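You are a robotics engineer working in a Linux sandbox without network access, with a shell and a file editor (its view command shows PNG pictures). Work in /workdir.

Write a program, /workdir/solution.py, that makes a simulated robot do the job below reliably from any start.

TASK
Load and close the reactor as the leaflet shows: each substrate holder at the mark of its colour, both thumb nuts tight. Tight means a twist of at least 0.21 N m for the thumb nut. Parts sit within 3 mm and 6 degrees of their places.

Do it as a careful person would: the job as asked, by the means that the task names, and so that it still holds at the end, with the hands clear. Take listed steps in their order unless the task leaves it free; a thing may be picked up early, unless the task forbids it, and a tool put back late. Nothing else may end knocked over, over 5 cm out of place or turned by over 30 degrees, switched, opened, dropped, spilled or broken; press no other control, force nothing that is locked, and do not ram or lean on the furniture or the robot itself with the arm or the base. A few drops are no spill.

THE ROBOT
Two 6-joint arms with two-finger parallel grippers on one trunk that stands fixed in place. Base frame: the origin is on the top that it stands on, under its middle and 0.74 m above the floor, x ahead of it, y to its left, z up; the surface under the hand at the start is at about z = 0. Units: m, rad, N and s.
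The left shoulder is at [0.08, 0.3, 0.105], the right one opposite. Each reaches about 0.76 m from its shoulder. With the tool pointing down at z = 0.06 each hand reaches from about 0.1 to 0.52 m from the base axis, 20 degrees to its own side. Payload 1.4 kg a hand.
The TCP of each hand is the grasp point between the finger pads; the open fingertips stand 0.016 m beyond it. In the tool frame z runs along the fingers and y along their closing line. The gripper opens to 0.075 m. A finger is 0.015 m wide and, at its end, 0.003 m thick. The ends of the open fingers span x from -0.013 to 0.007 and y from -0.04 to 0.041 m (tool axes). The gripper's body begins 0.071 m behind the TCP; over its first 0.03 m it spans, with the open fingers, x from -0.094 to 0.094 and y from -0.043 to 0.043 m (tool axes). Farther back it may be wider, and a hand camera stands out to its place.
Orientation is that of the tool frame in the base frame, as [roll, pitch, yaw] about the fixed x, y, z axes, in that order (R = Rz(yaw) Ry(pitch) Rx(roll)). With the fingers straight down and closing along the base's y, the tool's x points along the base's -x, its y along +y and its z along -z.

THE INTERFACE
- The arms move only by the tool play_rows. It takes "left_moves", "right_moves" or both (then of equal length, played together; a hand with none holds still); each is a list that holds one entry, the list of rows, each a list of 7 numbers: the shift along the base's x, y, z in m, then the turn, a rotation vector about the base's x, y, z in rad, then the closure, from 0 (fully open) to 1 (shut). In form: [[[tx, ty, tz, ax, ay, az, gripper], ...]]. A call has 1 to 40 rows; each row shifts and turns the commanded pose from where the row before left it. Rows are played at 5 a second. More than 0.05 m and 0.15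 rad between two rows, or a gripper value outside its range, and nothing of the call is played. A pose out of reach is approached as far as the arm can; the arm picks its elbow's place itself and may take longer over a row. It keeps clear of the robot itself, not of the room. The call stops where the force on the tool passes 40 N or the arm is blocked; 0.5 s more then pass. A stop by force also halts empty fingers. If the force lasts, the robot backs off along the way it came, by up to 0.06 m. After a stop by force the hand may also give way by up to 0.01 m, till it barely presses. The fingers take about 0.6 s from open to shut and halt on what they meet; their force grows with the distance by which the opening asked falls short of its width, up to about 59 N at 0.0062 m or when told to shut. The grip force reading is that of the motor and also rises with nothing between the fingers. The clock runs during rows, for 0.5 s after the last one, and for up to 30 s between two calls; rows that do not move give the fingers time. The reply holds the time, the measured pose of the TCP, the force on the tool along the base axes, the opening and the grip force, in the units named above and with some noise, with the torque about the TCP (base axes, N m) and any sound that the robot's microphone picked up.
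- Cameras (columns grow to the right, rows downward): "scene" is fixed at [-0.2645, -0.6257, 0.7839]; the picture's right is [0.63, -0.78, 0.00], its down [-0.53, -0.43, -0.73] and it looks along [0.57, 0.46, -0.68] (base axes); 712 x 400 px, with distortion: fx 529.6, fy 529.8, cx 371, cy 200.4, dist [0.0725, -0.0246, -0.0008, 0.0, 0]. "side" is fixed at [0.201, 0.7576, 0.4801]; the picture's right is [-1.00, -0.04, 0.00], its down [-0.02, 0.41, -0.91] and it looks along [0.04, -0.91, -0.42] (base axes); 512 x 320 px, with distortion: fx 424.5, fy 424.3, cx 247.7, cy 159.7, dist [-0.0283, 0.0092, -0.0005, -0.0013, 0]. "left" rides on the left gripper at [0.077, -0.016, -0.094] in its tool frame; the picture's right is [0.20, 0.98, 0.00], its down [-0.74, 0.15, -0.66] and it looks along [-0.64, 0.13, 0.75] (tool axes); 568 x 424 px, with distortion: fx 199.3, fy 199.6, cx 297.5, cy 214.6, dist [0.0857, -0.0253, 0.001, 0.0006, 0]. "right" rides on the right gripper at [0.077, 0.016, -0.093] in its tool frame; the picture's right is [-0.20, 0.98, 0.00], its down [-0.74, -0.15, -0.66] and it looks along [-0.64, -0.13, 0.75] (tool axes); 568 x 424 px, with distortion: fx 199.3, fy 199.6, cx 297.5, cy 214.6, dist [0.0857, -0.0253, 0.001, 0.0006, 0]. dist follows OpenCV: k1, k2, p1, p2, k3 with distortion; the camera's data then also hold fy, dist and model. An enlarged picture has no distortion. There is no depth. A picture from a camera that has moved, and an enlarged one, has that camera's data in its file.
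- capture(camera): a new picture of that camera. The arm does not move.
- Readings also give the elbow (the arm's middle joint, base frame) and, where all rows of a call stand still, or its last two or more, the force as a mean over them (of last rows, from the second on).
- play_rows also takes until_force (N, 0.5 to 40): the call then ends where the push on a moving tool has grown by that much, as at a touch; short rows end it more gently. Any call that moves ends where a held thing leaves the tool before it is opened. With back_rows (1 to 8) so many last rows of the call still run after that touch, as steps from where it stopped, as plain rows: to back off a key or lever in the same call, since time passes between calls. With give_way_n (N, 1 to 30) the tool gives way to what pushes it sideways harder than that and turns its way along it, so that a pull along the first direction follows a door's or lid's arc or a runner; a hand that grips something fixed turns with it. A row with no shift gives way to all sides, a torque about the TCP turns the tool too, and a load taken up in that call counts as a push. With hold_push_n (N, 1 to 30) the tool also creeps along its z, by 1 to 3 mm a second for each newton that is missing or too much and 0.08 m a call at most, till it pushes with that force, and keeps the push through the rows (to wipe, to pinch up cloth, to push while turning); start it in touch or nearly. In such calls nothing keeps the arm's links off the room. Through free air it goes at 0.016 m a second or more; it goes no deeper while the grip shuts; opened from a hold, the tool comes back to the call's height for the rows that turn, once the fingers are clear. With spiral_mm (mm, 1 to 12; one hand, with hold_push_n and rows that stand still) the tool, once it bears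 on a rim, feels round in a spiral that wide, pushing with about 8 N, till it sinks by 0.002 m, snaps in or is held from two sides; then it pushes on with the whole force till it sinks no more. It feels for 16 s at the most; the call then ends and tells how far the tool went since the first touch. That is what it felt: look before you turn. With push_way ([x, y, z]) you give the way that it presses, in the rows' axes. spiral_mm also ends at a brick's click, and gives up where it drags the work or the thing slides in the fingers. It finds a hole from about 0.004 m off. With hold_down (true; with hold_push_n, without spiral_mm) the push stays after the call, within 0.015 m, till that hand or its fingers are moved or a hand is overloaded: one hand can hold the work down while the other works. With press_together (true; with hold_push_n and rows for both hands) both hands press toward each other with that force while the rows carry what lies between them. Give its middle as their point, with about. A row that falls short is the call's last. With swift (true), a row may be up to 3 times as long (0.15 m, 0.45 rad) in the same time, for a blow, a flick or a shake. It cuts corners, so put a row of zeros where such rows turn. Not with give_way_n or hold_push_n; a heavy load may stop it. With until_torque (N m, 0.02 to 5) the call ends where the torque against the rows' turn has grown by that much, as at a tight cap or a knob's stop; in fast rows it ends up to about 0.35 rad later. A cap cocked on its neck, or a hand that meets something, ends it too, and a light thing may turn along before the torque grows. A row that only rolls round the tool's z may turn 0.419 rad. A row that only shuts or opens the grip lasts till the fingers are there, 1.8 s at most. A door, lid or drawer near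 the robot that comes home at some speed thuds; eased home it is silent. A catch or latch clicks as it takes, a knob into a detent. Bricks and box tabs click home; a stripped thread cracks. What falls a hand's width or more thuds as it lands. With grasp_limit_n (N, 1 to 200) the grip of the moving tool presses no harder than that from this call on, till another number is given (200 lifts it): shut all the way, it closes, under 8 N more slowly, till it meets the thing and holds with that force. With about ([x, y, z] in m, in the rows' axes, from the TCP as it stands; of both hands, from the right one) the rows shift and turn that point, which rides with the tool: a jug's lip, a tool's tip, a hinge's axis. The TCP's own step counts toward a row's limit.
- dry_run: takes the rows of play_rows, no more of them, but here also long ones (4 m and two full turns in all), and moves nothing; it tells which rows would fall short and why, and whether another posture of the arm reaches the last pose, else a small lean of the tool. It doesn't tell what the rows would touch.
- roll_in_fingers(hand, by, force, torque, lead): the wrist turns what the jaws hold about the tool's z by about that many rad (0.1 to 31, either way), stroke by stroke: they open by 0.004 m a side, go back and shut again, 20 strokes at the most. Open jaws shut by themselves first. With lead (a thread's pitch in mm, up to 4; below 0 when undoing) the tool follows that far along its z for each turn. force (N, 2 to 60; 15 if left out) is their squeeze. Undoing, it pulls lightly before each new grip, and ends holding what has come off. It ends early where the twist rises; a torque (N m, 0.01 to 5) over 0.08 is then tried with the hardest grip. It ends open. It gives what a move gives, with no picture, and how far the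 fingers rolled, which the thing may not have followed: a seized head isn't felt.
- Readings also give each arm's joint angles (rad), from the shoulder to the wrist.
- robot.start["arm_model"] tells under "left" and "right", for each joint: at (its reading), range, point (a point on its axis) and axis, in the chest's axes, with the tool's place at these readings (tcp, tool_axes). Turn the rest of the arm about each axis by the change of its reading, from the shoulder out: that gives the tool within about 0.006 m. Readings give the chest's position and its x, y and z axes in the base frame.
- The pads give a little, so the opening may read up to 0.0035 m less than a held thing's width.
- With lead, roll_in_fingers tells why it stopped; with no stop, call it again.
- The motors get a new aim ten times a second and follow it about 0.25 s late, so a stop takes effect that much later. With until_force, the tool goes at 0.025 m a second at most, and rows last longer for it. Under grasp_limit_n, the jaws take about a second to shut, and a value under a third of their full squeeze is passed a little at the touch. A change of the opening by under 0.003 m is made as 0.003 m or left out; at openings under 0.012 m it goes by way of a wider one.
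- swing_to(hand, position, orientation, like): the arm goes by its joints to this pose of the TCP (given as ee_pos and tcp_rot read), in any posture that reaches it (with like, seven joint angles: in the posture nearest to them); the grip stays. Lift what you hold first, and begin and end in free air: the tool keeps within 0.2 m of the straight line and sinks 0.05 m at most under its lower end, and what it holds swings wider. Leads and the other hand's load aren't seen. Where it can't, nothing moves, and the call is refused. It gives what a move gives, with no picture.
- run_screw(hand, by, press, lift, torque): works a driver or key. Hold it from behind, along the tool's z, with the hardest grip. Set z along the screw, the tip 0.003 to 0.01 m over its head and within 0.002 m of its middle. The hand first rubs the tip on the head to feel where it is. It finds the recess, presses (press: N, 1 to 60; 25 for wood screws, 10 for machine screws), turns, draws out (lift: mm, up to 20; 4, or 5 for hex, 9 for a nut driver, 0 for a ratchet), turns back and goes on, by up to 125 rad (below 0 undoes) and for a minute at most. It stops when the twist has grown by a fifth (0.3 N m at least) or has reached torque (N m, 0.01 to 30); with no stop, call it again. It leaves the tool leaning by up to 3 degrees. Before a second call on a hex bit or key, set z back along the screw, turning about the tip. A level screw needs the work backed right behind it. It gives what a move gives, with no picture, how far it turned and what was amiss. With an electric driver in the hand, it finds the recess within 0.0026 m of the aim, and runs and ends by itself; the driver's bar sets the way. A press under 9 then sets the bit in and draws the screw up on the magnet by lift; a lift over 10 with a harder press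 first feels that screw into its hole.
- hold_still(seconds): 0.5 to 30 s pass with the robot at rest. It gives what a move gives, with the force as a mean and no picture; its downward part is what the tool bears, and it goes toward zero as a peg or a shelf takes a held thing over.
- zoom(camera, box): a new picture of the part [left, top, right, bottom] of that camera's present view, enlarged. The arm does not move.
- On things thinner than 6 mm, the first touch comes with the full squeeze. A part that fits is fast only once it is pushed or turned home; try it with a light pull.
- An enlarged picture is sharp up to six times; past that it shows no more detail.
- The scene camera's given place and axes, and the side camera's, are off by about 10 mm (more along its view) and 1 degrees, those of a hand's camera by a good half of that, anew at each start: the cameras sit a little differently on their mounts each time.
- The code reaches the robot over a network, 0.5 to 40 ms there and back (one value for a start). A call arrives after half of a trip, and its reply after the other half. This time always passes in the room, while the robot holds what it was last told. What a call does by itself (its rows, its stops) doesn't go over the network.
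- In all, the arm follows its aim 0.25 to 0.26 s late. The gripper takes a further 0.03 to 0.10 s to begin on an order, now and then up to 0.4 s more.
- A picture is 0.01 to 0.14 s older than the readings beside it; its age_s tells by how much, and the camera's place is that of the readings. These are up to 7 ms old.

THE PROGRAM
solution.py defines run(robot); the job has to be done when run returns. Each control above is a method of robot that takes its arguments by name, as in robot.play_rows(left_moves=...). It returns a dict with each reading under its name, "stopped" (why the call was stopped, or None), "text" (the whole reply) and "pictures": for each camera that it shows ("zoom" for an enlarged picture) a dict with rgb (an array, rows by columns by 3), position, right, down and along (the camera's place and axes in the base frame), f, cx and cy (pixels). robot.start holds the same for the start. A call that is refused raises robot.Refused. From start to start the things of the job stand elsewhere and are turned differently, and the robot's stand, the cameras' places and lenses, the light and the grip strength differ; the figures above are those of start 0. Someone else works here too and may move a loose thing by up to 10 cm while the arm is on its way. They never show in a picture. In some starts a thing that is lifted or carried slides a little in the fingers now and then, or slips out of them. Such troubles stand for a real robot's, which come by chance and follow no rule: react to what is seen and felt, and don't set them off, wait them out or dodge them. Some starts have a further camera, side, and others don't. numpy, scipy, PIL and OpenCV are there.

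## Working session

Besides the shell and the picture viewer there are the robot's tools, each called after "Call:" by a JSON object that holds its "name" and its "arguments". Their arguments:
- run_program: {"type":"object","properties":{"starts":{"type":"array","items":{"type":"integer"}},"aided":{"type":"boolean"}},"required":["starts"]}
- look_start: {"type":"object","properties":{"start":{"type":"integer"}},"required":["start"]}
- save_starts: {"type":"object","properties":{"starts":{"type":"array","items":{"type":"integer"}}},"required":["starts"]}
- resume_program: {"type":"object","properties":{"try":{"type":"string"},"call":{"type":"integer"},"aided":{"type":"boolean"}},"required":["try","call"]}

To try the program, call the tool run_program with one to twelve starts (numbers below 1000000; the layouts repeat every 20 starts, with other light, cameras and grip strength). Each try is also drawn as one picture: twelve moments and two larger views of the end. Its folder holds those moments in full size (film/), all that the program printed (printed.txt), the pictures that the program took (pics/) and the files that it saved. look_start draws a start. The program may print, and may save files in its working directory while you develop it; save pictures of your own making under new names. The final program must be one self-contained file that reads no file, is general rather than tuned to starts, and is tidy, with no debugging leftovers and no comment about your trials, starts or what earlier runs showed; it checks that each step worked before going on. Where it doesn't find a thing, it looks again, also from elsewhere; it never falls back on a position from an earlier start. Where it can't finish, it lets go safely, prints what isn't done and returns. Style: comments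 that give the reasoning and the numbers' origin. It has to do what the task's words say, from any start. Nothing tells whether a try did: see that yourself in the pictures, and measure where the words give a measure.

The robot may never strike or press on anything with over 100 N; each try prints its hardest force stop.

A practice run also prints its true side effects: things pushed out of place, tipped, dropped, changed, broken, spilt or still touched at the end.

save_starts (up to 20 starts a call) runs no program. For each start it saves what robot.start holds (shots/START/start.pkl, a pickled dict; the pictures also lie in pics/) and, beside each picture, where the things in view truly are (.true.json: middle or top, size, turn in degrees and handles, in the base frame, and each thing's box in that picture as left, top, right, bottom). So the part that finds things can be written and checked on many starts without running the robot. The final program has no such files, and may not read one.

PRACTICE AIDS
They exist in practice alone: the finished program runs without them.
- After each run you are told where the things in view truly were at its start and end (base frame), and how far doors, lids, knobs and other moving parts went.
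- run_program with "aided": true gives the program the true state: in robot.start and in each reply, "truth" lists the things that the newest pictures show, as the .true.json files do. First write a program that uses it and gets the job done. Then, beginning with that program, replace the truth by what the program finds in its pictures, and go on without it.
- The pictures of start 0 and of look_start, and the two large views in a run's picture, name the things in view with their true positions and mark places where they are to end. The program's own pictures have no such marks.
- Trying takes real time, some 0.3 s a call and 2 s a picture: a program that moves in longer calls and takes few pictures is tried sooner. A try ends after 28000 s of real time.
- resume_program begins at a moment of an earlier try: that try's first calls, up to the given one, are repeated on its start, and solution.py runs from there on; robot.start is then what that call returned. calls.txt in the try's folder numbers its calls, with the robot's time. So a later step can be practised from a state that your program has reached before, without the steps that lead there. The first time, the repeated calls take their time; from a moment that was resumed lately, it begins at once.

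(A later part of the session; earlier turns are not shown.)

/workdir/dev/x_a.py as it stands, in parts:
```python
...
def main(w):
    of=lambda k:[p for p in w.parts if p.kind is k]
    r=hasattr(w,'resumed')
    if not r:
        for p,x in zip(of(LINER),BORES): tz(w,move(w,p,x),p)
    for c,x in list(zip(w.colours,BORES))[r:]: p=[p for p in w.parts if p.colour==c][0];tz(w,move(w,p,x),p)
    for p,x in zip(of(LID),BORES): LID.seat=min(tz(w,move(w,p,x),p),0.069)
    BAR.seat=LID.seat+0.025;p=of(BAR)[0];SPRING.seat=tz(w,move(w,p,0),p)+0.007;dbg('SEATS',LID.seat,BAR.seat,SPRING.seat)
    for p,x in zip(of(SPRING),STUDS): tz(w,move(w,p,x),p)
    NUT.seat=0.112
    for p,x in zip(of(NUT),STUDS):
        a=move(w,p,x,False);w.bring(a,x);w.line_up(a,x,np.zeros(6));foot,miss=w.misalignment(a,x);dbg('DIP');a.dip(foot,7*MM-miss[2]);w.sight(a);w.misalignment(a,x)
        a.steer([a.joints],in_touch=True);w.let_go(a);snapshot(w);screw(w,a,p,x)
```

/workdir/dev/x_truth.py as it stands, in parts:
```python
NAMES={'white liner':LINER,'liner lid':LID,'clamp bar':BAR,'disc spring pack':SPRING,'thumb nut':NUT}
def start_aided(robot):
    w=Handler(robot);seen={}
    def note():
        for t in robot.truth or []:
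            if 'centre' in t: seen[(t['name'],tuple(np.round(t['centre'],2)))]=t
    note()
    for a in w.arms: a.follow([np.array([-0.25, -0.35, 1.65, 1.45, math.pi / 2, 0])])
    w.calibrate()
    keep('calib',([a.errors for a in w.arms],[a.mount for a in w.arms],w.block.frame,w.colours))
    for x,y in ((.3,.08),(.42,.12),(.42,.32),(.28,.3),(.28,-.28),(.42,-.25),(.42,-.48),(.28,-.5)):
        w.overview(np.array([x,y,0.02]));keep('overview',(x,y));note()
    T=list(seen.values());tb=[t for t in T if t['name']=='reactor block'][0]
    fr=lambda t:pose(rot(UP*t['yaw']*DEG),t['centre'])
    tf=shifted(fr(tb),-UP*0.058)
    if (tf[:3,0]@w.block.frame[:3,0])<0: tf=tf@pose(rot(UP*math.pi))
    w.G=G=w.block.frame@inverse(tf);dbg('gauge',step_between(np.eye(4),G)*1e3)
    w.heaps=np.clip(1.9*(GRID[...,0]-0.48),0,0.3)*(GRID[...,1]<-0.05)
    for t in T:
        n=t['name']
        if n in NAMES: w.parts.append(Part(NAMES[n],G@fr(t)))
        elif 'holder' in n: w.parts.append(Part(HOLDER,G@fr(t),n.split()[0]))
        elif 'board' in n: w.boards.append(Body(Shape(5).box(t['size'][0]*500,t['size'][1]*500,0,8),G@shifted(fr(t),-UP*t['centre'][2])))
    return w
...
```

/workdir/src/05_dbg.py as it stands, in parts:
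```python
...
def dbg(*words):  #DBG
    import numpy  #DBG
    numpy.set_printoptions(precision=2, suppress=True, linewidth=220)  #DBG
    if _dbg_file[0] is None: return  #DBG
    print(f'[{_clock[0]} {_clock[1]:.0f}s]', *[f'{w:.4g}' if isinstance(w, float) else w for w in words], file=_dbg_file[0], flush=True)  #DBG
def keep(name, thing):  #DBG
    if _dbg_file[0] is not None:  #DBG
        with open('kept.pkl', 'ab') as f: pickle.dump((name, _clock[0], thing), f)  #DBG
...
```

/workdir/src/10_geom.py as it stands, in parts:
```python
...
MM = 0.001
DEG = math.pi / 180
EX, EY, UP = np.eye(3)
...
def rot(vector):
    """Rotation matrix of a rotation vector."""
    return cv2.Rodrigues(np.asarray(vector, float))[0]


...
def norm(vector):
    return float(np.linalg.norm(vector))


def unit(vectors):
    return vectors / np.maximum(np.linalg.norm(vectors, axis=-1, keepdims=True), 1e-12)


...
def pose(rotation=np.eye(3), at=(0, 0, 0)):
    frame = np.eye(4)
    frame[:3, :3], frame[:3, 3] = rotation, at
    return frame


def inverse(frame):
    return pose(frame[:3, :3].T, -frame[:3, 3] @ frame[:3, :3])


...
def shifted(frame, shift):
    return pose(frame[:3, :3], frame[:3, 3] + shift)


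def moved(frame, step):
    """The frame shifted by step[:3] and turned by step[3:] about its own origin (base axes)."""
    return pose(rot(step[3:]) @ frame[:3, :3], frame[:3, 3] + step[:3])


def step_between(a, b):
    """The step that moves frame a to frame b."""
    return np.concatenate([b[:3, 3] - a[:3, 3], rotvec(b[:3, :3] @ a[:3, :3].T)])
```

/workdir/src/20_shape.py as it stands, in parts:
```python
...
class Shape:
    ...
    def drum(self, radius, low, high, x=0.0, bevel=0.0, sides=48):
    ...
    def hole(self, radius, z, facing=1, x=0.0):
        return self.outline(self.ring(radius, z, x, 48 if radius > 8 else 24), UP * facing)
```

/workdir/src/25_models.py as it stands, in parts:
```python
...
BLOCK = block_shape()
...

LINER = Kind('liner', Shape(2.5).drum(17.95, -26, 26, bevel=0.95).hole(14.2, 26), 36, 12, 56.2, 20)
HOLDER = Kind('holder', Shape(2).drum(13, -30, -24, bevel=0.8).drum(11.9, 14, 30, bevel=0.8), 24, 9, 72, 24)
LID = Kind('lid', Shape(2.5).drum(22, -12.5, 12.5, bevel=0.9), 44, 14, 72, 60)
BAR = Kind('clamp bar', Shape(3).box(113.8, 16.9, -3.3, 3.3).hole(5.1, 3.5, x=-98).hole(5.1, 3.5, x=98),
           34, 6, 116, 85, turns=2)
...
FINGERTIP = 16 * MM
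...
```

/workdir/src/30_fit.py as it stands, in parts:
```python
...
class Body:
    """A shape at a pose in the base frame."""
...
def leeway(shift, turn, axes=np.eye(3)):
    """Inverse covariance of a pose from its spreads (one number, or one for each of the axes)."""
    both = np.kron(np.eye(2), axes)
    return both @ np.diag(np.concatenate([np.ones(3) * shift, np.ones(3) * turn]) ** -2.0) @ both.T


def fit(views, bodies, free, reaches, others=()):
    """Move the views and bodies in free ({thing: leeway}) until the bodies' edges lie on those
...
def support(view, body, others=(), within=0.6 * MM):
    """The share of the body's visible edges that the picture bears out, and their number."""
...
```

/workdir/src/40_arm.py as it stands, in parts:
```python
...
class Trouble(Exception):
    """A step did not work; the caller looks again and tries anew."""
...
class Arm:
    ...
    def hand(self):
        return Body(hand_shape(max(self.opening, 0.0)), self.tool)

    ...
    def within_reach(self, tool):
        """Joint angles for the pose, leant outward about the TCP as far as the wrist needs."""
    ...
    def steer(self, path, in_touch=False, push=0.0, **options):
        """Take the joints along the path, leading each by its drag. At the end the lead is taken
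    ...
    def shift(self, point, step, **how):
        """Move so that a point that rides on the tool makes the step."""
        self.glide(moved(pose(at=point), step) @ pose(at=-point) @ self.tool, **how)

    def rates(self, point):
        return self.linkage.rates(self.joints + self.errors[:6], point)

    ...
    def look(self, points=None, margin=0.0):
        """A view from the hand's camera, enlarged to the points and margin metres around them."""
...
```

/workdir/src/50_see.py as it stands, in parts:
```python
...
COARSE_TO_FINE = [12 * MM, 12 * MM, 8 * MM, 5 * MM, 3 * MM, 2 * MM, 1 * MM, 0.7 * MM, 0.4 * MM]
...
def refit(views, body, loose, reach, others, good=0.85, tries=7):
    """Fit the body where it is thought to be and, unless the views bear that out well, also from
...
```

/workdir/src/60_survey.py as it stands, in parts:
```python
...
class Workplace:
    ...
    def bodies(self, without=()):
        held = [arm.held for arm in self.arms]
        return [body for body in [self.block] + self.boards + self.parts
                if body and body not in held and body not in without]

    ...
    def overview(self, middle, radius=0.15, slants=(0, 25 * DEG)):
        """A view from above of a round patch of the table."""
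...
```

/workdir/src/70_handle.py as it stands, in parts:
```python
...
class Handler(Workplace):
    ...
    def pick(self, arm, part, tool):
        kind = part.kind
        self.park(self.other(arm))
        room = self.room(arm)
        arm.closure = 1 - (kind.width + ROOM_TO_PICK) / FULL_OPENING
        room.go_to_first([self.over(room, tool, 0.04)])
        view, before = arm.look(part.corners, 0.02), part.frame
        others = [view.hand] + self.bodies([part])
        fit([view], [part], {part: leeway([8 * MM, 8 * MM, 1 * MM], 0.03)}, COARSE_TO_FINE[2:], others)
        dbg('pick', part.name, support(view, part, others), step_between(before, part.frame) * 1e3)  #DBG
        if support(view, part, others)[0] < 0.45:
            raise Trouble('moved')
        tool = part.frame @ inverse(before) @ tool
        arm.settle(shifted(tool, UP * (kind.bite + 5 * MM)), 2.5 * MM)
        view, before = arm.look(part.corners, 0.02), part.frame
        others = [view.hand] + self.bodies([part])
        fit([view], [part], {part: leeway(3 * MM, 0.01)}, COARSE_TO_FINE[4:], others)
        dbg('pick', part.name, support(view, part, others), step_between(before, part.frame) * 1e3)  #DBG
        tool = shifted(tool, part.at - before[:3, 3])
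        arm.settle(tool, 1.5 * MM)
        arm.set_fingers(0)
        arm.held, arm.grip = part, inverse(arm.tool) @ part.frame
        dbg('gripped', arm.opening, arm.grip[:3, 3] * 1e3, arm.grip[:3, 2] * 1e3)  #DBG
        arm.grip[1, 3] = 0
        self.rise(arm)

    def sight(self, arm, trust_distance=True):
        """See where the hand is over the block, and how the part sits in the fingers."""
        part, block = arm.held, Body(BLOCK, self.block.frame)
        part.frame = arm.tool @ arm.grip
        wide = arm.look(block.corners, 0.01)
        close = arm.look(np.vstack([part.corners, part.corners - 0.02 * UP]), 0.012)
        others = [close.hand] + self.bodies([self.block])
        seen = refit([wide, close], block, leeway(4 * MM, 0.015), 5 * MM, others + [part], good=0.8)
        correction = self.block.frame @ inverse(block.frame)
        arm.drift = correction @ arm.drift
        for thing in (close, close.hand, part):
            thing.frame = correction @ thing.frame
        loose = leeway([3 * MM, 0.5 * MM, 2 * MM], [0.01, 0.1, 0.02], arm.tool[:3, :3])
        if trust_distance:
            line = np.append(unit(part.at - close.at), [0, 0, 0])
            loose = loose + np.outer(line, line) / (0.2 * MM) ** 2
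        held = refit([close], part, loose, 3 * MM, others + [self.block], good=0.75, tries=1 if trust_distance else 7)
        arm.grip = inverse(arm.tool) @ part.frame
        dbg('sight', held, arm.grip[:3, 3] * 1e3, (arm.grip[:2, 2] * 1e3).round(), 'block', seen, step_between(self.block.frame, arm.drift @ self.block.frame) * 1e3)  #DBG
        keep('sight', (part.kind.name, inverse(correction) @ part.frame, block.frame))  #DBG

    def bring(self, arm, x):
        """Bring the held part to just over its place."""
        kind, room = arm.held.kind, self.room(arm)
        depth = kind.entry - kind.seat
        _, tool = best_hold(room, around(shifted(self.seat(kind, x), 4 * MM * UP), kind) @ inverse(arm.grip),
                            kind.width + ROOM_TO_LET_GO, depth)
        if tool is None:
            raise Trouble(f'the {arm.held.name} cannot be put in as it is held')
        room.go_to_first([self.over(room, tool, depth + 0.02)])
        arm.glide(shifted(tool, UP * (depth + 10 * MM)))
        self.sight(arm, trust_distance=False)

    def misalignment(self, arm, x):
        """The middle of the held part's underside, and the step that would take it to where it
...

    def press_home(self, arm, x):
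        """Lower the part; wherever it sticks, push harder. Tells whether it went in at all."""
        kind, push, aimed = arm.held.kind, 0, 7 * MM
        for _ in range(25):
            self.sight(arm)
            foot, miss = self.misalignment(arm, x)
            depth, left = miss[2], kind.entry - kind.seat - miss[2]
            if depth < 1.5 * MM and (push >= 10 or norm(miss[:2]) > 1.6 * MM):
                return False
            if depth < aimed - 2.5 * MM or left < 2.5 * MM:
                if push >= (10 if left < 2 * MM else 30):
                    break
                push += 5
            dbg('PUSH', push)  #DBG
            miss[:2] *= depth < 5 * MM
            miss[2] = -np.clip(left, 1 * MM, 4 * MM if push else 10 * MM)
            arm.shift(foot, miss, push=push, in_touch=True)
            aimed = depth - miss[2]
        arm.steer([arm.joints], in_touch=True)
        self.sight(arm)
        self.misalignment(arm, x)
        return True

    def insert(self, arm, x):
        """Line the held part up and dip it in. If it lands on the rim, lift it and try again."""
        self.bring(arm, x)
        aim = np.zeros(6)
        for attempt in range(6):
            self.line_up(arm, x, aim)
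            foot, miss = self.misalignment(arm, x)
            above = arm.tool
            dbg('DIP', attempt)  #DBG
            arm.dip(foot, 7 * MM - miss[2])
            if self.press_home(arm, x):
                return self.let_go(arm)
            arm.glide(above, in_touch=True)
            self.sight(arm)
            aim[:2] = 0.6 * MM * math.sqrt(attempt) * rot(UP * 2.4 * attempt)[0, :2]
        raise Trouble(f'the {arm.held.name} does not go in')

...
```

```bash
cd /workdir && python - <<'E'
p='src/25_models.py';s=open(p).read()
s=s.replace("drum(17.95, -26, 26, bevel=0.95).hole(14.2, 26)","drum(17.9, -26, 26, bevel=1.2).hole(13.9, 24.8)")
s=s.replace("drum(13, -30, -24, bevel=0.8).drum(11.9, 14, 30, bevel=0.8)","drum(12.9, -30, -22.8, bevel=0.8).drum(11.9, 14.1, 30, bevel=0.8)")
open(p,'w').write(s)
p='src/70_handle.py';s=open(p).read()
a=s.index("    def sight(");b=s.index("    def bring(")
s=s[:a]+'''    def take_bearings(self, arm, points):
        """Correct the hand's pose by where the block shows. Returns a close view of the points."""
        block = Body(BLOCK, self.block.frame)
        wide, close = arm.look(block.corners, 0.01), arm.look(points, 0.012)
        others = [close.hand] + self.bodies([self.block])
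        if arm.held:
            others.append(Body(arm.held.shape, arm.tool @ arm.grip))
        share = refit([wide, close], block, leeway(4 * MM, 0.015), 5 * MM, others, good=0.8)
        dbg('bearings', share, step_between(self.block.frame, block.frame) * 1e3)  #DBG
        if share < 0.5:
            raise Trouble('the block is not where it was')
        correction = self.block.frame @ inverse(block.frame)
        arm.drift = correction @ arm.drift
        for thing in (close, close.hand):
            thing.frame = correction @ thing.frame
        close.correction = correction  #DBG
        return close

    def see_grip(self, arm, view, anew):
        """Find how the part sits in the fingers: it can pivot about their closing line, and slide."""
        part, tool = arm.held, view.hand.frame
        expected, others = tool @ arm.grip, [view.hand] + self.bodies()
        pads = tool @ pose(at=(0, 0, FINGERTIP - part.kind.bite / 2))
        loose = leeway([3 * MM, 0.5 * MM, 2 * MM], [0.01, 0.1, 0.02], tool[:3, :3])
        # One picture tells distance poorly, so once that is known it is left alone if possible.
        line = np.append(unit(expected[:3, 3] - view.at), [0, 0, 0])
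        searches = [(loose + np.outer(line, line) / (0.2 * MM) ** 2, (-1, 0, 1), (0,)),
                    (loose, (-7, -5, -3, -2, -1, 0, 1, 2, 3, 5, 7), (-1.5, 0, 2, 4, 7))]
        best = (-1.0, None)
        for weight, pivots, slides in searches[anew:]:
            for pivot, slide in itertools.product(pivots, slides):
                part.frame = shifted(pads @ pose(rot(EY * 0.035 * pivot)) @ inverse(pads) @ expected, -UP * slide * MM)
                fit([view], [part], {part: weight}, COARSE_TO_FINE[-3:], others)
                step = step_between(expected, part.frame)
                # Rims lie close together and are easily mixed up: in doubt the part has not moved.
                score = support(view, part, others, 0.3 * MM)[0] - min(norm(step[3:]) + 10 * norm(step[:3]), 0.1)
                best = max(best, (score, part.frame), key=lambda found: found[0])
            if best[0] > 0.65:
                break
        part.frame = best[1]
        arm.grip = inverse(tool) @ part.frame
        dbg('grip', best[0], arm.grip[:3, 3] * 1e3, (arm.grip[:2, 2] * 1e3).round())  #DBG

    def sight(self, arm, anew=False):
        """See where the hand is over the block, and how the part sits in the fingers."""
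        part = arm.held
        part.frame = arm.tool @ arm.grip
        view = self.take_bearings(arm, np.vstack([part.corners, part.corners - 0.02 * UP]))
        self.see_grip(arm, view, anew)
        keep('sight', (part.kind.name, inverse(view.correction) @ part.frame, inverse(view.correction) @ self.block.frame))  #DBG

'''+s[b:]
s=s.replace("self.sight(arm, trust_distance=False)","self.sight(arm, anew=True)")
s=s.replace("leeway([8 * MM, 8 * MM, 1 * MM], 0.03)","leeway([8 * MM, 8 * MM, 1 * MM], 0.004)").replace("leeway(3 * MM, 0.01)","leeway(2 * MM, 0.004)")
a=s.index("    def press_home(");b=s.index("    def insert(")
s=s[:a]+'''    def press_home(self, arm, x):
        """Lower the part; wherever it sticks, twist it to and fro and push a little harder.
        Tells whether it went home."""
        kind, push, aimed = arm.held.kind, 0, 7 * MM
        limit = 25 if kind in (LINER, LID) else 5
        for _ in range(20):
            self.sight(arm)
            foot, miss = self.misalignment(arm, x)
            depth, left = miss[2], kind.entry - kind.seat - miss[2]
            stuck = depth < aimed - 2.5 * MM
            if left < 2.5 * MM and push:
                break
            if stuck and depth < 3 * MM and (norm(miss[:2]) > 1.5 * MM or push >= 10 and depth < 1.5 * MM):
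                return False
            if stuck and push >= limit:
                break
            push += 5 * (stuck or left < 2.5 * MM)
            dbg('PUSH', push)  #DBG
            miss[:2] *= depth < 5 * MM or not push
            miss[2] = -np.clip(left, 1 * MM, 4 * MM if push else 12 * MM)
            if stuck and kind is not BAR:
                arm.wiggle(foot, miss, push)
            else:
                arm.shift(foot, miss, push=push, in_touch=True)
            aimed = depth - miss[2]
        arm.steer([arm.joints], in_touch=True)
        self.sight(arm)
        self.misalignment(arm, x)
        return depth > 3 * MM

'''+s[b:]
open(p,'w').write(s)
p='src/40_arm.py';s=open(p).read()
s=s.replace('''    def rates(self, point):
''','''    def wiggle(self, point, step, push):
        """Make the step while twisting to and fro about the vertical through the point.
        Friction then works against the twist, and hardly against the push."""
        start = pose(at=-point) @ self.tool
        self.steer([self.within_reach(moved(pose(rot(UP * 0.14 * math.sin(2 * math.pi * share)), point),
                                            share * step) @ start)
                    for share in np.linspace(0, 1, 13)[1:]], push=push)

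    def rates(self, point):
''')
open(p,'w').write(s)
p='dev/x_truth.py';s=open(p).read()
s=s.replace("""    for x,y in ((.3,.08),(.42,.12),(.42,.32),(.28,.3),(.28,-.28),(.42,-.25),(.42,-.48),(.28,-.5)):
        w.overview(np.array([x,y,0.02]));keep('overview',(x,y));note()
""","""    for x,y in ((.26,.1),(.44,.1),(.44,.33),(.26,.33),(.26,-.1),(.44,-.1),(.42,-.3),(.26,-.3),(.26,-.5),(.42,-.5)):
        w.overview(np.array([x,y,0.02]));keep('overview',(x,y));note()
        try: w.overview(np.array([x,y,0.02]),slants=(35*DEG,50*DEG));keep('oblique',(x,y));note()
        except Trouble: pass
""")
s=s.replace("    T=list(seen.values());","    T=w.T=list(seen.values());keep('truth',T);")
s=s.replace("dbg('gauge',","keep('gauge',G);dbg('gauge',")
open(p,'w').write(s)
p='dev/x_a.py';s=open(p).read()
s=s.replace("""    r=hasattr(w,'resumed')
""","""    r=hasattr(w,'resumed')
    if not r and any(t.get('tilt',0)>8 and (t['name'] in NAMES or 'holder' in t['name']) for t in w.T): return
""")
open(p,'w').write(s)
E
./build.sh dev/x_state.py dev/x_truth.py dev/x_a.py
```

```text
1500 solution.py
```

Call:
{"name": "run_program", "arguments": {"starts": [2,4,6,12,14,1,7,10,16,17,18,13], "aided": true}}

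```text
start 2: the program ran to its end; ended at 347 s after 241 calls; force stops 0; side effects: reactor liner2 is still touched; picture: runs/021_start2/film.png
truly, at the start (base frame, m): reactor block middle [0.339, -0.022, 0.058], turned 13.0 degrees; white liner middle [0.461, 0.328, 0.034], turned 66.0 degrees; blue substrate holder middle [0.286, 0.221, 0.038], turned -89.0 degrees; liner lid middle [0.379, 0.296, 0.021], turned -89.0 degrees; white liner middle [0.434, 0.251, 0.034], turned -6.0 degrees; orange substrate holder middle [0.271, 0.147, 0.038], turned 171.0 degrees; liner lid middle [0.361, 0.222, 0.021], turned -89.0 degrees; white liner middle [0.437, 0.15, 0.034], turned -89.0 degrees; green substrate holder middle [0.3, 0.282, 0.038], turned 150.0 degrees; liner lid middle [0.362, 0.149, 0.021], turned -89.0 degrees; clamp bar middle [0.402, -0.336, 0.024], turned -87.0 degrees; disc spring pack middle [0.317, -0.221, 0.014], turned -43.0 degrees; disc spring pack middle [0.246, -0.267, 0.006], turned 36.0 degrees; thumb nut middle [0.243, -0.328, 0.009], turned -18.0 degrees; thumb nut middle [0.316, -0.43, 0.017], turned -87.0 degrees; clamp board middle [0.352, -0.338, 0.01], turned -87.0 degrees
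truly, at the end (base frame, m): reactor block middle [0.339, -0.022, 0.058], turned 13.0 degrees; white liner middle [0.284, -0.034, 0.046], turned 6.0 degrees; blue substrate holder middle [0.286, 0.221, 0.038], turned -89.0 degrees; liner lid middle [0.379, 0.296, 0.021], turned -89.0 degrees; white liner middle [0.339, -0.022, 0.046], turned -35.0 degrees; orange substrate holder middle [0.271, 0.147, 0.038], turned 171.0 degrees; liner lid middle [0.361, 0.222, 0.021], turned -89.0 degrees; white liner middle [0.394, -0.009, 0.079], turned 33.0 degrees; green substrate holder middle [0.3, 0.282, 0.038], turned 150.0 degrees; liner lid middle [0.362, 0.149, 0.021], turned -89.0 degrees; clamp bar middle [0.402, -0.336, 0.024], turned -87.0 degrees; disc spring pack middle [0.317, -0.221, 0.014], turned -43.0 degrees; disc spring pack middle [0.246, -0.267, 0.006], turned 36.0 degrees; thumb nut middle [0.243, -0.328, 0.009], turned -18.0 degrees; thumb nut middle [0.316, -0.43, 0.017], turned -87.0 degrees; liner board middle [0.361, 0.222, 0.004], turned -89.0 degrees
EXC Trouble('the left arm cannot reach there')

start 4: the program ran to its end; ended at 376 s after 281 calls; force stops 0; side effects: reactor liner2 is still touched; picture: runs/021_start4/film.png
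truly, at the start (base frame, m): reactor block middle [0.273, -0.151, 0.058], turned -6.0 degrees; white liner middle [0.391, 0.216, 0.034], turned -93.0 degrees; blue substrate holder middle [0.243, 0.134, 0.038], turned 14.0 degrees; liner lid middle [0.316, 0.22, 0.021], turned -93.0 degrees; white liner middle [0.41, 0.133, 0.034], turned 177.0 degrees; orange substrate holder middle [0.251, 0.082, 0.038], turned -111.0 degrees; liner lid middle [0.312, 0.147, 0.021], turned -93.0 degrees; white liner middle [0.383, 0.071, 0.034], turned -93.0 degrees; green substrate holder middle [0.241, 0.224, 0.038], turned -93.0 degrees; liner lid middle [0.309, 0.074, 0.021], turned -93.0 degrees; clamp bar middle [0.336, -0.426, 0.024], turned -90.0 degrees; disc spring pack middle [0.259, -0.304, 0.014], turned 28.0 degrees; disc spring pack middle [0.223, -0.453, 0.014], turned -80.0 degrees; thumb nut middle [0.408, -0.401, 0.009], turned -74.0 degrees; thumb nut middle [0.282, -0.514, 0.017], turned -143.0 degrees; liner board middle [0.312, 0.147, 0.004], turned -93.0 degrees
truly, at the end (base frame, m): reactor block middle [0.273, -0.151, 0.058], turned -6.0 degrees; white liner middle [0.217, -0.145, 0.046], turned -151.0 degrees; blue substrate holder middle [0.243, 0.134, 0.038], turned 14.0 degrees; liner lid middle [0.316, 0.22, 0.021], turned -93.0 degrees; white liner middle [0.273, -0.151, 0.05], turned 0.0 degrees; orange substrate holder middle [0.251, 0.082, 0.038], turned -111.0 degrees; liner lid middle [0.312, 0.147, 0.021], turned -93.0 degrees; white liner middle [0.328, -0.157, 0.046], turned -97.0 degrees; liner lid middle [0.309, 0.074, 0.021], turned -93.0 degrees; clamp bar middle [0.336, -0.426, 0.024], turned -90.0 degrees; disc spring pack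 middle [0.259, -0.304, 0.014], turned 28.0 degrees; disc spring pack middle [0.223, -0.453, 0.014], turned -80.0 degrees; thumb nut middle [0.408, -0.401, 0.009], turned -74.0 degrees; thumb nut middle [0.282, -0.514, 0.017], turned -143.0 degrees; clamp board middle [0.286, -0.426, 0.01], turned -90.0 degrees; liner board middle [0.312, 0.147, 0.004], turned -93.0 degrees
EXC Refused('row 1 steps farther than a row can; nothing moved')

start 6: the program ran to its end; ended at 226 s after 138 calls; force stops 0; side effects: reactor liner0 is still touched; picture: runs/021_start6/film.png
truly, at the start (base frame, m): reactor block middle [0.26, -0.101, 0.058], turned 121.0 degrees; white liner middle [0.406, 0.231, 0.034], turned -98.0 degrees; blue substrate holder middle [0.243, 0.162, 0.038], turned -104.0 degrees; liner lid middle [0.307, 0.254, 0.021], turned -180.0 degrees; white liner middle [0.374, 0.183, 0.034], turned -98.0 degrees; orange substrate holder middle [0.19, 0.138, 0.038], turned -147.0 degrees; liner lid middle [0.3, 0.193, 0.021], turned -98.0 degrees; white liner middle [0.364, 0.111, 0.034], turned -98.0 degrees; green substrate holder middle [0.223, 0.278, 0.038], turned -137.0 degrees; liner lid middle [0.29, 0.121, 0.021], turned -98.0 degrees; clamp bar middle [0.371, -0.383, 0.024], turned -89.0 degrees; disc spring pack middle [0.252, -0.275, 0.014], turned -36.0 degrees; disc spring pack middle [0.302, -0.389, 0.014], turned -88.0 degrees; thumb nut middle [0.238, -0.423, 0.017], turned 136.0 degrees; thumb nut middle [0.304, -0.481, 0.017], turned 16.0 degrees; reactor leaflet middle [0.56, -0.299, 0.133], turned -93.0 degrees
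truly, at the end (base frame, m): reactor block middle [0.26, -0.101, 0.058], turned 121.0 degrees; white liner middle [0.289, -0.149, 0.081], turned -169.0 degrees; blue substrate holder middle [0.243, 0.162, 0.038], turned -104.0 degrees; liner lid middle [0.307, 0.254, 0.021], turned -180.0 degrees; white liner middle [0.374, 0.183, 0.034], turned -98.0 degrees; orange substrate holder middle [0.19, 0.138, 0.038], turned -147.0 degrees; liner lid middle [0.3, 0.193, 0.021], turned -98.0 degrees; white liner middle [0.364, 0.111, 0.034], turned -98.0 degrees; green substrate holder middle [0.223, 0.278, 0.038], turned -137.0 degrees; clamp bar middle [0.371, -0.383, 0.024], turned -89.0 degrees; disc spring pack middle [0.252, -0.275, 0.014], turned -36.0 degrees; disc spring pack middle [0.302, -0.389, 0.014], turned -88.0 degrees; thumb nut middle [0.238, -0.423, 0.017], turned 136.0 degrees; thumb nut middle [0.304, -0.481, 0.017], turned 16.0 degrees; clamp board middle [0.321, -0.384, 0.01], turned -89.0 degrees; reactor leaflet middle [0.56, -0.299, 0.133], turned -93.0 degrees
EXC Trouble('the left arm cannot reach there')

start 12: the program ran to its end; ended at 291 s after 173 calls; force stops 0; side effects: reactor liner1 is still touched; picture: runs/021_start12/film.png
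truly, at the start (base frame, m): reactor block middle [0.318, -0.089, 0.058], turned -107.0 degrees; white liner middle [0.383, 0.269, 0.034], turned -88.0 degrees; blue substrate holder middle [0.252, 0.201, 0.038], turned -44.0 degrees; liner lid middle [0.308, 0.266, 0.021], turned -88.0 degrees; white liner middle [0.419, 0.206, 0.034], turned 178.0 degrees; orange substrate holder middle [0.206, 0.141, 0.038], turned -107.0 degrees; liner lid middle [0.311, 0.193, 0.021], turned -88.0 degrees; white liner middle [0.389, 0.123, 0.034], turned -88.0 degrees; green substrate holder middle [0.22, 0.281, 0.038], turned -147.0 degrees; liner lid middle [0.297, 0.12, 0.021], turned 2.0 degrees; clamp bar middle [0.367, -0.429, 0.024], turned -89.0 degrees; disc spring pack middle [0.268, -0.269, 0.006], turned 128.0 degrees; disc spring pack middle [0.244, -0.378, 0.014], turned 9.0 degrees; thumb nut middle [0.321, -0.423, 0.017], turned 6.0 degrees; thumb nut middle [0.191, -0.429, 0.009], turned -66.0 degrees; reactor leaflet middle [0.573, -0.301, 0.133], turned -89.0 degrees
truly, at the end (base frame, m): reactor block middle [0.318, -0.089, 0.058], turned -107.0 degrees; white liner middle [0.333, -0.035, 0.046], turned -120.0 degrees; blue substrate holder middle [0.252, 0.201, 0.038], turned -44.0 degrees; liner lid middle [0.308, 0.266, 0.021], turned -88.0 degrees; white liner middle [0.319, -0.09, 0.079], turned -87.0 degrees; liner lid middle [0.311, 0.193, 0.021], turned -88.0 degrees; white liner middle [0.389, 0.123, 0.034], turned -88.0 degrees; green substrate holder middle [0.22, 0.281, 0.038], turned -147.0 degrees; liner lid middle [0.297, 0.12, 0.021], turned 2.0 degrees; clamp bar middle [0.367, -0.429, 0.024], turned -89.0 degrees; disc spring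 pack middle [0.268, -0.269, 0.006], turned 128.0 degrees; disc spring pack middle [0.244, -0.378, 0.014], turned 9.0 degrees; thumb nut middle [0.321, -0.423, 0.017], turned 6.0 degrees; thumb nut middle [0.191, -0.429, 0.009], turned -66.0 degrees; clamp board middle [0.317, -0.429, 0.01], turned -89.0 degrees; liner board middle [0.311, 0.193, 0.004], turned -88.0 degrees
EXC Trouble('the left arm cannot reach there')

start 14: the program ran to its end; ended at 109 s after 58 calls; force stops 0; side effects: none; picture: runs/021_start14/film.png
truly, at the start (base frame, m): reactor block middle [0.315, 0.008, 0.058], turned -127.0 degrees; white liner middle [0.435, 0.38, 0.034], turned -169.0 degrees; blue substrate holder middle [0.305, 0.277, 0.038], turned -85.0 degrees; liner lid middle [0.376, 0.372, 0.021], turned -81.0 degrees; white liner middle [0.439, 0.28, 0.034], turned -152.0 degrees; orange substrate holder middle [0.311, 0.205, 0.038], turned -85.0 degrees; liner lid middle [0.379, 0.283, 0.021], turned -85.0 degrees; white liner middle [0.46, 0.217, 0.034], turned -85.0 degrees; green substrate holder middle [0.298, 0.35, 0.038], turned -85.0 degrees; liner lid middle [0.385, 0.211, 0.021], turned -85.0 degrees; clamp bar middle [0.414, -0.266, 0.024], turned -82.0 degrees; disc spring pack middle [0.291, -0.186, 0.014], turned -161.0 degrees; disc spring pack middle [0.371, -0.3, 0.014], turned 108.0 degrees; thumb nut middle [0.329, -0.303, 0.017], turned -82.0 degrees; thumb nut middle [0.287, -0.354, 0.017], turned 12.0 degrees; liner board middle [0.379, 0.283, 0.004], turned -85.0 degrees
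truly, at the end (base frame, m): reactor block middle [0.315, 0.008, 0.058], turned -127.0 degrees; white liner middle [0.435, 0.38, 0.034], turned -169.0 degrees; blue substrate holder middle [0.305, 0.277, 0.038], turned -85.0 degrees; liner lid middle [0.376, 0.372, 0.021], turned -81.0 degrees; white liner middle [0.439, 0.28, 0.034], turned -152.0 degrees; orange substrate holder middle [0.311, 0.205, 0.038], turned -85.0 degrees; liner lid middle [0.379, 0.283, 0.021], turned -85.0 degrees; white liner middle [0.46, 0.217, 0.034], turned -85.0 degrees; green substrate holder middle [0.298, 0.35, 0.038], turned -85.0 degrees; liner lid middle [0.385, 0.211, 0.021], turned -85.0 degrees; clamp bar middle [0.414, -0.266, 0.024], turned -82.0 degrees; disc spring pack middle [0.291, -0.186, 0.014], turned -161.0 degrees; disc spring pack middle [0.371, -0.3, 0.014], turned 108.0 degrees; thumb nut middle [0.329, -0.303, 0.017], turned -82.0 degrees; thumb nut middle [0.287, -0.354, 0.017], turned 12.0 degrees; yellow lens cloth middle [0.28, -0.582, 0.022], its own corners [[0.246, -0.501, 0.001], [0.237, -0.574, 0.018], [0.296, -0.715, 0.001], [0.249, -0.598, 0.028]], 18% lying open
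EXC Trouble('the sightings of the block disagree')

start 1: the program ran to its end; ended at 177 s after 103 calls; force stops 0; side effects: none; picture: runs/021_start1/film.png
truly, at the start (base frame, m): reactor block middle [0.323, -0.102, 0.058], turned 71.0 degrees; white liner middle [0.367, 0.278, 0.034], turned 39.0 degrees; blue substrate holder middle [0.224, 0.197, 0.038], turned -35.0 degrees; liner lid middle [0.285, 0.256, 0.021], turned 108.0 degrees; white liner middle [0.38, 0.186, 0.034], turned -94.0 degrees; orange substrate holder middle [0.23, 0.097, 0.038], turned -90.0 degrees; liner lid middle [0.305, 0.17, 0.021], turned -90.0 degrees; white liner middle [0.458, 0.127, 0.018], turned 95.0 degrees; green substrate holder middle [0.23, 0.243, 0.038], turned -90.0 degrees; liner lid middle [0.305, 0.097, 0.021], turned -90.0 degrees; clamp bar middle [0.345, -0.385, 0.024], turned -90.0 degrees; disc spring pack middle [0.255, -0.295, 0.014], turned -90.0 degrees; disc spring pack middle [0.405, -0.306, 0.006], turned -21.0 degrees; thumb nut middle [0.198, -0.37, 0.013], turned -31.0 degrees; thumb nut middle [0.286, -0.479, 0.017], turned -145.0 degrees; reactor leaflet middle [0.562, -0.307, 0.133], turned -84.0 degrees
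truly, at the end (base frame, m): reactor block middle [0.323, -0.102, 0.058], turned 71.0 degrees; white liner middle [0.367, 0.278, 0.034], turned 39.0 degrees; blue substrate holder middle [0.224, 0.197, 0.038], turned -35.0 degrees; liner lid middle [0.285, 0.256, 0.021], turned 108.0 degrees; white liner middle [0.38, 0.186, 0.034], turned -94.0 degrees; orange substrate holder middle [0.23, 0.097, 0.038], turned -90.0 degrees; liner lid middle [0.305, 0.17, 0.021], turned -90.0 degrees; white liner middle [0.458, 0.127, 0.018], turned 95.0 degrees; green substrate holder middle [0.23, 0.243, 0.038], turned -90.0 degrees; liner lid middle [0.305, 0.097, 0.021], turned -90.0 degrees; clamp bar middle [0.345, -0.385, 0.024], turned -90.0 degrees; disc spring pack middle [0.255, -0.295, 0.014], turned -90.0 degrees; disc spring pack middle [0.405, -0.306, 0.006], turned -21.0 degrees; thumb nut middle [0.198, -0.37, 0.013], turned -31.0 degrees; thumb nut middle [0.286, -0.479, 0.017], turned -145.0 degrees; blue t-shirt middle [0.237, 0.473, 0.044], its own corners (two of the hem, then the upper outer ends) [[0.143, 0.464, 0.003], [0.247, 0.491, 0.002], [0.156, 0.344, 0.012], [0.168, 0.532, 0.001]], the middle of its top edge [0.347, 0.44, 0.005], 12% lying open

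start 7: the program ran to its end; ended at 168 s after 99 calls; force stops 0; side effects: none; picture: runs/021_start7/film.png
truly, at the start (base frame, m): reactor block middle [0.324, 0.018, 0.058], turned -168.0 degrees; white liner middle [0.435, 0.353, 0.034], turned 141.0 degrees; blue substrate holder middle [0.281, 0.298, 0.038], turned 84.0 degrees; liner lid middle [0.355, 0.343, 0.021], turned -90.0 degrees; white liner middle [0.461, 0.272, 0.034], turned -143.0 degrees; orange substrate holder middle [0.257, 0.244, 0.038], turned -151.0 degrees; liner lid middle [0.38, 0.272, 0.021], turned -24.0 degrees; white liner middle [0.43, 0.197, 0.034], turned -90.0 degrees; green substrate holder middle [0.323, 0.414, 0.012], turned 179.0 degrees; liner lid middle [0.355, 0.197, 0.021], turned -90.0 degrees; clamp bar middle [0.395, -0.285, 0.024], turned -90.0 degrees; disc spring pack middle [0.24, -0.186, 0.011], turned -85.0 degrees; disc spring pack middle [0.246, -0.248, 0.01], turned -77.0 degrees; thumb nut middle [0.245, -0.357, 0.01], turned 166.0 degrees; thumb nut middle [0.305, -0.375, 0.017], turned -90.0 degrees; liner board middle [0.355, 0.27, 0.004], turned -90.0 degrees
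truly, at the end (base frame, m): reactor block middle [0.324, 0.018, 0.058], turned -168.0 degrees; white liner middle [0.435, 0.353, 0.034], turned 141.0 degrees; blue substrate holder middle [0.281, 0.298, 0.038], turned 84.0 degrees; liner lid middle [0.355, 0.343, 0.021], turned -90.0 degrees; white liner middle [0.461, 0.272, 0.034], turned -143.0 degrees; orange substrate holder middle [0.257, 0.244, 0.038], turned -151.0 degrees; liner lid middle [0.38, 0.272, 0.021], turned -24.0 degrees; white liner middle [0.43, 0.197, 0.034], turned -90.0 degrees; green substrate holder middle [0.323, 0.414, 0.012], turned 179.0 degrees; liner lid middle [0.355, 0.197, 0.021], turned -90.0 degrees; clamp bar middle [0.395, -0.285, 0.024], turned -90.0 degrees; disc spring pack middle [0.24, -0.186, 0.011], turned -85.0 degrees; disc spring pack middle [0.246, -0.248, 0.01], turned -77.0 degrees; thumb nut middle [0.245, -0.357, 0.01], turned 166.0 degrees; thumb nut middle [0.305, -0.375, 0.017], turned -90.0 degrees; clamp board middle [0.345, -0.285, 0.01], turned -90.0 degrees

start 10: the program ran to its end; ended at 177 s after 102 calls; force stops 0; side effects: none; picture: runs/021_start10/film.png
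truly, at the start (base frame, m): reactor block middle [0.354, -0.241, 0.058], turned -2.0 degrees; white liner middle [0.465, 0.271, 0.018], turned 178.0 degrees; blue substrate holder middle [0.407, 0.161, 0.038], turned 112.0 degrees; liner lid middle [0.264, 0.12, 0.021], turned 98.0 degrees; white liner middle [0.503, 0.096, 0.018], turned 82.0 degrees; orange substrate holder middle [0.28, 0.047, 0.038], turned -90.0 degrees; liner lid middle [0.355, 0.12, 0.021], turned -90.0 degrees; white liner middle [0.43, 0.047, 0.034], turned -90.0 degrees; green substrate holder middle [0.262, 0.206, 0.038], turned -133.0 degrees; liner lid middle [0.368, 0.046, 0.021], turned -116.0 degrees; clamp bar middle [0.4, -0.443, 0.024], turned -88.0 degrees; disc spring pack middle [0.242, -0.335, 0.006], turned 68.0 degrees; disc spring pack middle [0.447, -0.422, 0.011], turned -139.0 degrees; thumb nut middle [0.349, -0.463, 0.017], turned -49.0 degrees; thumb nut middle [0.266, -0.522, 0.017], turned 71.0 degrees; blue t-shirt middle [0.287, 0.423, 0.044], its own corners (two of the hem, then the upper outer ends) [[0.193, 0.414, 0.003], [0.297, 0.441, 0.002], [0.206, 0.294, 0.012], [0.218, 0.482, 0.001]], the middle of its top edge [0.397, 0.39, 0.005], 12% lying open
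truly, at the end (base frame, m): reactor block middle [0.354, -0.241, 0.058], turned -2.0 degrees; white liner middle [0.465, 0.271, 0.018], turned 178.0 degrees; blue substrate holder middle [0.407, 0.161, 0.038], turned 112.0 degrees; liner lid middle [0.264, 0.12, 0.021], turned 98.0 degrees; white liner middle [0.503, 0.096, 0.018], turned 82.0 degrees; orange substrate holder middle [0.28, 0.047, 0.038], turned -90.0 degrees; liner lid middle [0.355, 0.12, 0.021], turned -90.0 degrees; white liner middle [0.43, 0.047, 0.034], turned -90.0 degrees; green substrate holder middle [0.262, 0.206, 0.038], turned -133.0 degrees; liner lid middle [0.368, 0.046, 0.021], turned -116.0 degrees; clamp bar middle [0.4, -0.443, 0.024], turned -88.0 degrees; disc spring pack middle [0.242, -0.335, 0.006], turned 68.0 degrees; disc spring pack middle [0.447, -0.422, 0.011], turned -139.0 degrees; thumb nut middle [0.349, -0.463, 0.017], turned -49.0 degrees; thumb nut middle [0.266, -0.522, 0.017], turned 71.0 degrees; blue t-shirt middle [0.287, 0.423, 0.044], its own corners (two of the hem, then the upper outer ends) [[0.193, 0.414, 0.003], [0.297, 0.441, 0.002], [0.206, 0.294, 0.012], [0.218, 0.482, 0.001]], the middle of its top edge [0.397, 0.39, 0.005], 12% lying open

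start 16: the program ran to its end; ended at 179 s after 99 calls; force stops 0; side effects: none; picture: runs/021_start16/film.png
truly, at the start (base frame, m): reactor block middle [0.341, -0.052, 0.058], turned -7.0 degrees; white liner middle [0.284, 0.27, 0.034], turned -15.0 degrees; blue substrate holder middle [0.28, 0.22, 0.038], turned -90.0 degrees; liner lid middle [0.355, 0.293, 0.021], turned -90.0 degrees; white liner middle [0.43, 0.22, 0.034], turned -90.0 degrees; orange substrate holder middle [0.28, 0.147, 0.038], turned -90.0 degrees; liner lid middle [0.348, 0.154, 0.021], turned 143.0 degrees; white liner middle [0.505, 0.341, 0.018], turned -87.0 degrees; green substrate holder middle [0.315, 0.367, 0.012], turned 174.0 degrees; liner lid middle [0.423, 0.156, 0.021], turned -114.0 degrees; clamp bar middle [0.398, -0.303, 0.024], turned -84.0 degrees; disc spring pack middle [0.26, -0.215, 0.014], turned -105.0 degrees; disc spring pack middle [0.348, -0.333, 0.014], turned -66.0 degrees; thumb nut middle [0.262, -0.3, 0.017], turned 118.0 degrees; thumb nut middle [0.273, -0.41, 0.017], turned 9.0 degrees; clamp board middle [0.348, -0.308, 0.01], turned -84.0 degrees
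truly, at the end (base frame, m): reactor block middle [0.341, -0.052, 0.058], turned -7.0 degrees; white liner middle [0.284, 0.27, 0.034], turned -15.0 degrees; blue substrate holder middle [0.28, 0.22, 0.038], turned -90.0 degrees; liner lid middle [0.355, 0.293, 0.021], turned -90.0 degrees; white liner middle [0.43, 0.22, 0.034], turned -90.0 degrees; orange substrate holder middle [0.28, 0.147, 0.038], turned -90.0 degrees; liner lid middle [0.348, 0.154, 0.021], turned 143.0 degrees; white liner middle [0.505, 0.341, 0.018], turned -87.0 degrees; green substrate holder middle [0.315, 0.367, 0.012], turned 174.0 degrees; liner lid middle [0.423, 0.156, 0.021], turned -114.0 degrees; clamp bar middle [0.398, -0.303, 0.024], turned -84.0 degrees; disc spring pack middle [0.26, -0.215, 0.014], turned -105.0 degrees; disc spring pack middle [0.348, -0.333, 0.014], turned -66.0 degrees; thumb nut middle [0.262, -0.3, 0.017], turned 118.0 degrees; thumb nut middle [0.273, -0.41, 0.017], turned 9.0 degrees; reactor leaflet middle [0.586, -0.355, 0.133], turned -85.0 degrees

start 17: the program ran to its end; ended at 175 s after 102 calls; force stops 0; side effects: none; picture: runs/021_start17/film.png
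truly, at the start (base frame, m): reactor block middle [0.374, -0.206, 0.058], turned 100.0 degrees; white liner middle [0.425, 0.172, 0.034], turned -85.0 degrees; blue substrate holder middle [0.281, 0.087, 0.038], turned -85.0 degrees; liner lid middle [0.365, 0.162, 0.021], turned 2.0 degrees; white liner middle [0.503, 0.13, 0.018], turned -81.0 degrees; orange substrate holder middle [0.265, 0.014, 0.038], turned -125.0 degrees; liner lid middle [0.356, 0.093, 0.021], turned -85.0 degrees; white liner middle [0.436, 0.026, 0.034], turned -85.0 degrees; green substrate holder middle [0.249, 0.14, 0.038], turned 117.0 degrees; liner lid middle [0.362, 0.021, 0.021], turned -85.0 degrees; clamp bar middle [0.395, -0.485, 0.024], turned -90.0 degrees; disc spring pack middle [0.336, -0.376, 0.014], turned 44.0 degrees; disc spring pack middle [0.456, -0.523, 0.006], turned 125.0 degrees; thumb nut middle [0.248, -0.467, 0.013], turned -106.0 degrees; thumb nut middle [0.272, -0.575, 0.017], turned 47.0 degrees; blue t-shirt middle [0.287, 0.373, 0.044], its own corners (two of the hem, then the upper outer ends) [[0.193, 0.364, 0.003], [0.297, 0.391, 0.002], [0.206, 0.244, 0.012], [0.218, 0.432, 0.001]], the middle of its top edge [0.397, 0.34, 0.005], 12% lying open
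truly, at the end (base frame, m): reactor block middle [0.374, -0.206, 0.058], turned 100.0 degrees; white liner middle [0.425, 0.172, 0.034], turned -85.0 degrees; blue substrate holder middle [0.281, 0.087, 0.038], turned -85.0 degrees; liner lid middle [0.365, 0.162, 0.021], turned 2.0 degrees; white liner middle [0.503, 0.13, 0.018], turned -81.0 degrees; orange substrate holder middle [0.265, 0.014, 0.038], turned -125.0 degrees; liner lid middle [0.356, 0.093, 0.021], turned -85.0 degrees; white liner middle [0.436, 0.026, 0.034], turned -85.0 degrees; green substrate holder middle [0.249, 0.14, 0.038], turned 117.0 degrees; liner lid middle [0.362, 0.021, 0.021], turned -85.0 degrees; clamp bar middle [0.395, -0.485, 0.024], turned -90.0 degrees; disc spring pack middle [0.336, -0.376, 0.014], turned 44.0 degrees; disc spring pack middle [0.456, -0.523, 0.006], turned 125.0 degrees; thumb nut middle [0.248, -0.467, 0.013], turned -106.0 degrees; thumb nut middle [0.272, -0.575, 0.017], turned 47.0 degrees; blue t-shirt middle [0.287, 0.373, 0.044], its own corners (two of the hem, then the upper outer ends) [[0.193, 0.364, 0.003], [0.297, 0.391, 0.002], [0.206, 0.244, 0.012], [0.218, 0.432, 0.001]], the middle of its top edge [0.397, 0.34, 0.005], 12% lying open

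start 18: the program ran to its end; ended at 123 s after 64 calls; force stops 0; side effects: none; picture: runs/021_start18/film.png
truly, at the start (base frame, m): reactor block middle [0.36, -0.057, 0.058], turned -122.0 degrees; white liner middle [0.506, 0.279, 0.018], turned 88.0 degrees; blue substrate holder middle [0.28, 0.22, 0.038], turned -90.0 degrees; liner lid middle [0.252, 0.336, 0.017], turned -168.0 degrees; white liner middle [0.43, 0.22, 0.034], turned -90.0 degrees; orange substrate holder middle [0.285, 0.177, 0.038], turned -179.0 degrees; liner lid middle [0.365, 0.217, 0.021], turned -173.0 degrees; white liner middle [0.461, 0.148, 0.034], turned 15.0 degrees; green substrate holder middle [0.257, 0.264, 0.038], turned 12.0 degrees; liner lid middle [0.355, 0.147, 0.021], turned -90.0 degrees; clamp bar middle [0.395, -0.335, 0.024], turned -90.0 degrees; disc spring pack middle [0.341, -0.436, 0.014], turned -116.0 degrees; disc spring pack middle [0.242, -0.27, 0.006], turned 25.0 degrees; thumb nut middle [0.279, -0.357, 0.017], turned -173.0 degrees; thumb nut middle [0.271, -0.429, 0.017], turned -156.0 degrees; liner board middle [0.355, 0.22, 0.004], turned -90.0 degrees
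truly, at the end (base frame, m): reactor block middle [0.36, -0.057, 0.058], turned -122.0 degrees; white liner middle [0.506, 0.279, 0.018], turned 88.0 degrees; blue substrate holder middle [0.28, 0.22, 0.038], turned -90.0 degrees; liner lid middle [0.252, 0.336, 0.017], turned -168.0 degrees; white liner middle [0.43, 0.22, 0.034], turned -90.0 degrees; orange substrate holder middle [0.285, 0.177, 0.038], turned -179.0 degrees; liner lid middle [0.365, 0.217, 0.021], turned -173.0 degrees; white liner middle [0.461, 0.148, 0.034], turned 15.0 degrees; green substrate holder middle [0.257, 0.264, 0.038], turned 12.0 degrees; liner lid middle [0.355, 0.147, 0.021], turned -90.0 degrees; clamp bar middle [0.395, -0.335, 0.024], turned -90.0 degrees; disc spring pack middle [0.341, -0.436, 0.014], turned -116.0 degrees; disc spring pack middle [0.242, -0.27, 0.006], turned 25.0 degrees; thumb nut middle [0.279, -0.357, 0.017], turned -173.0 degrees; thumb nut middle [0.271, -0.429, 0.017], turned -156.0 degrees; clamp board middle [0.345, -0.335, 0.01], turned -90.0 degrees
EXC Trouble('the sightings of the block disagree')

start 13: the program ran to its end; ended at 190 s after 99 calls; force stops 0; side effects: none; picture: runs/021_start13/film.png
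truly, at the start (base frame, m): reactor block middle [0.295, -0.017, 0.058], turned -36.0 degrees; white liner middle [0.38, 0.293, 0.034], turned -90.0 degrees; blue substrate holder middle [0.292, 0.275, 0.038], turned -66.0 degrees; liner lid middle [0.286, 0.339, 0.018], turned 175.0 degrees; white liner middle [0.38, 0.22, 0.034], turned -90.0 degrees; orange substrate holder middle [0.23, 0.227, 0.038], turned 25.0 degrees; liner lid middle [0.305, 0.22, 0.021], turned -90.0 degrees; white liner middle [0.38, 0.147, 0.034], turned -90.0 degrees; green substrate holder middle [0.223, 0.317, 0.038], turned 24.0 degrees; liner lid middle [0.305, 0.147, 0.021], turned -90.0 degrees; clamp bar middle [0.345, -0.335, 0.024], turned -90.0 degrees; disc spring pack middle [0.223, -0.217, 0.014], turned -77.0 degrees; disc spring pack middle [0.232, -0.273, 0.014], turned 99.0 degrees; thumb nut middle [0.395, -0.366, 0.01], turned -51.0 degrees; thumb nut middle [0.282, -0.392, 0.017], turned 74.0 degrees; reactor leaflet middle [0.551, -0.292, 0.133], turned -93.0 degrees
truly, at the end (base frame, m): reactor block middle [0.295, -0.017, 0.058], turned -36.0 degrees; white liner middle [0.38, 0.293, 0.034], turned -90.0 degrees; blue substrate holder middle [0.292, 0.275, 0.038], turned -66.0 degrees; liner lid middle [0.286, 0.339, 0.018], turned 175.0 degrees; white liner middle [0.38, 0.22, 0.034], turned -90.0 degrees; orange substrate holder middle [0.23, 0.227, 0.038], turned 25.0 degrees; liner lid middle [0.305, 0.22, 0.021], turned -90.0 degrees; white liner middle [0.38, 0.147, 0.034], turned -90.0 degrees; green substrate holder middle [0.223, 0.317, 0.038], turned 24.0 degrees; liner lid middle [0.305, 0.147, 0.021], turned -90.0 degrees; clamp bar middle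 [0.345, -0.335, 0.024], turned -90.0 degrees; disc spring pack middle [0.223, -0.217, 0.014], turned -77.0 degrees; disc spring pack middle [0.232, -0.273, 0.014], turned 99.0 degrees; thumb nut middle [0.395, -0.366, 0.01], turned -51.0 degrees; thumb nut middle [0.282, -0.392, 0.017], turned 74.0 degrees; blue t-shirt middle [0.237, 0.523, 0.044], its own corners (two of the hem, then the upper outer ends) [[0.143, 0.514, 0.003], [0.247, 0.541, 0.002], [0.156, 0.394, 0.012], [0.168, 0.582, 0.001]], the middle of its top edge [0.347, 0.49, 0.005], 12% lying open
```

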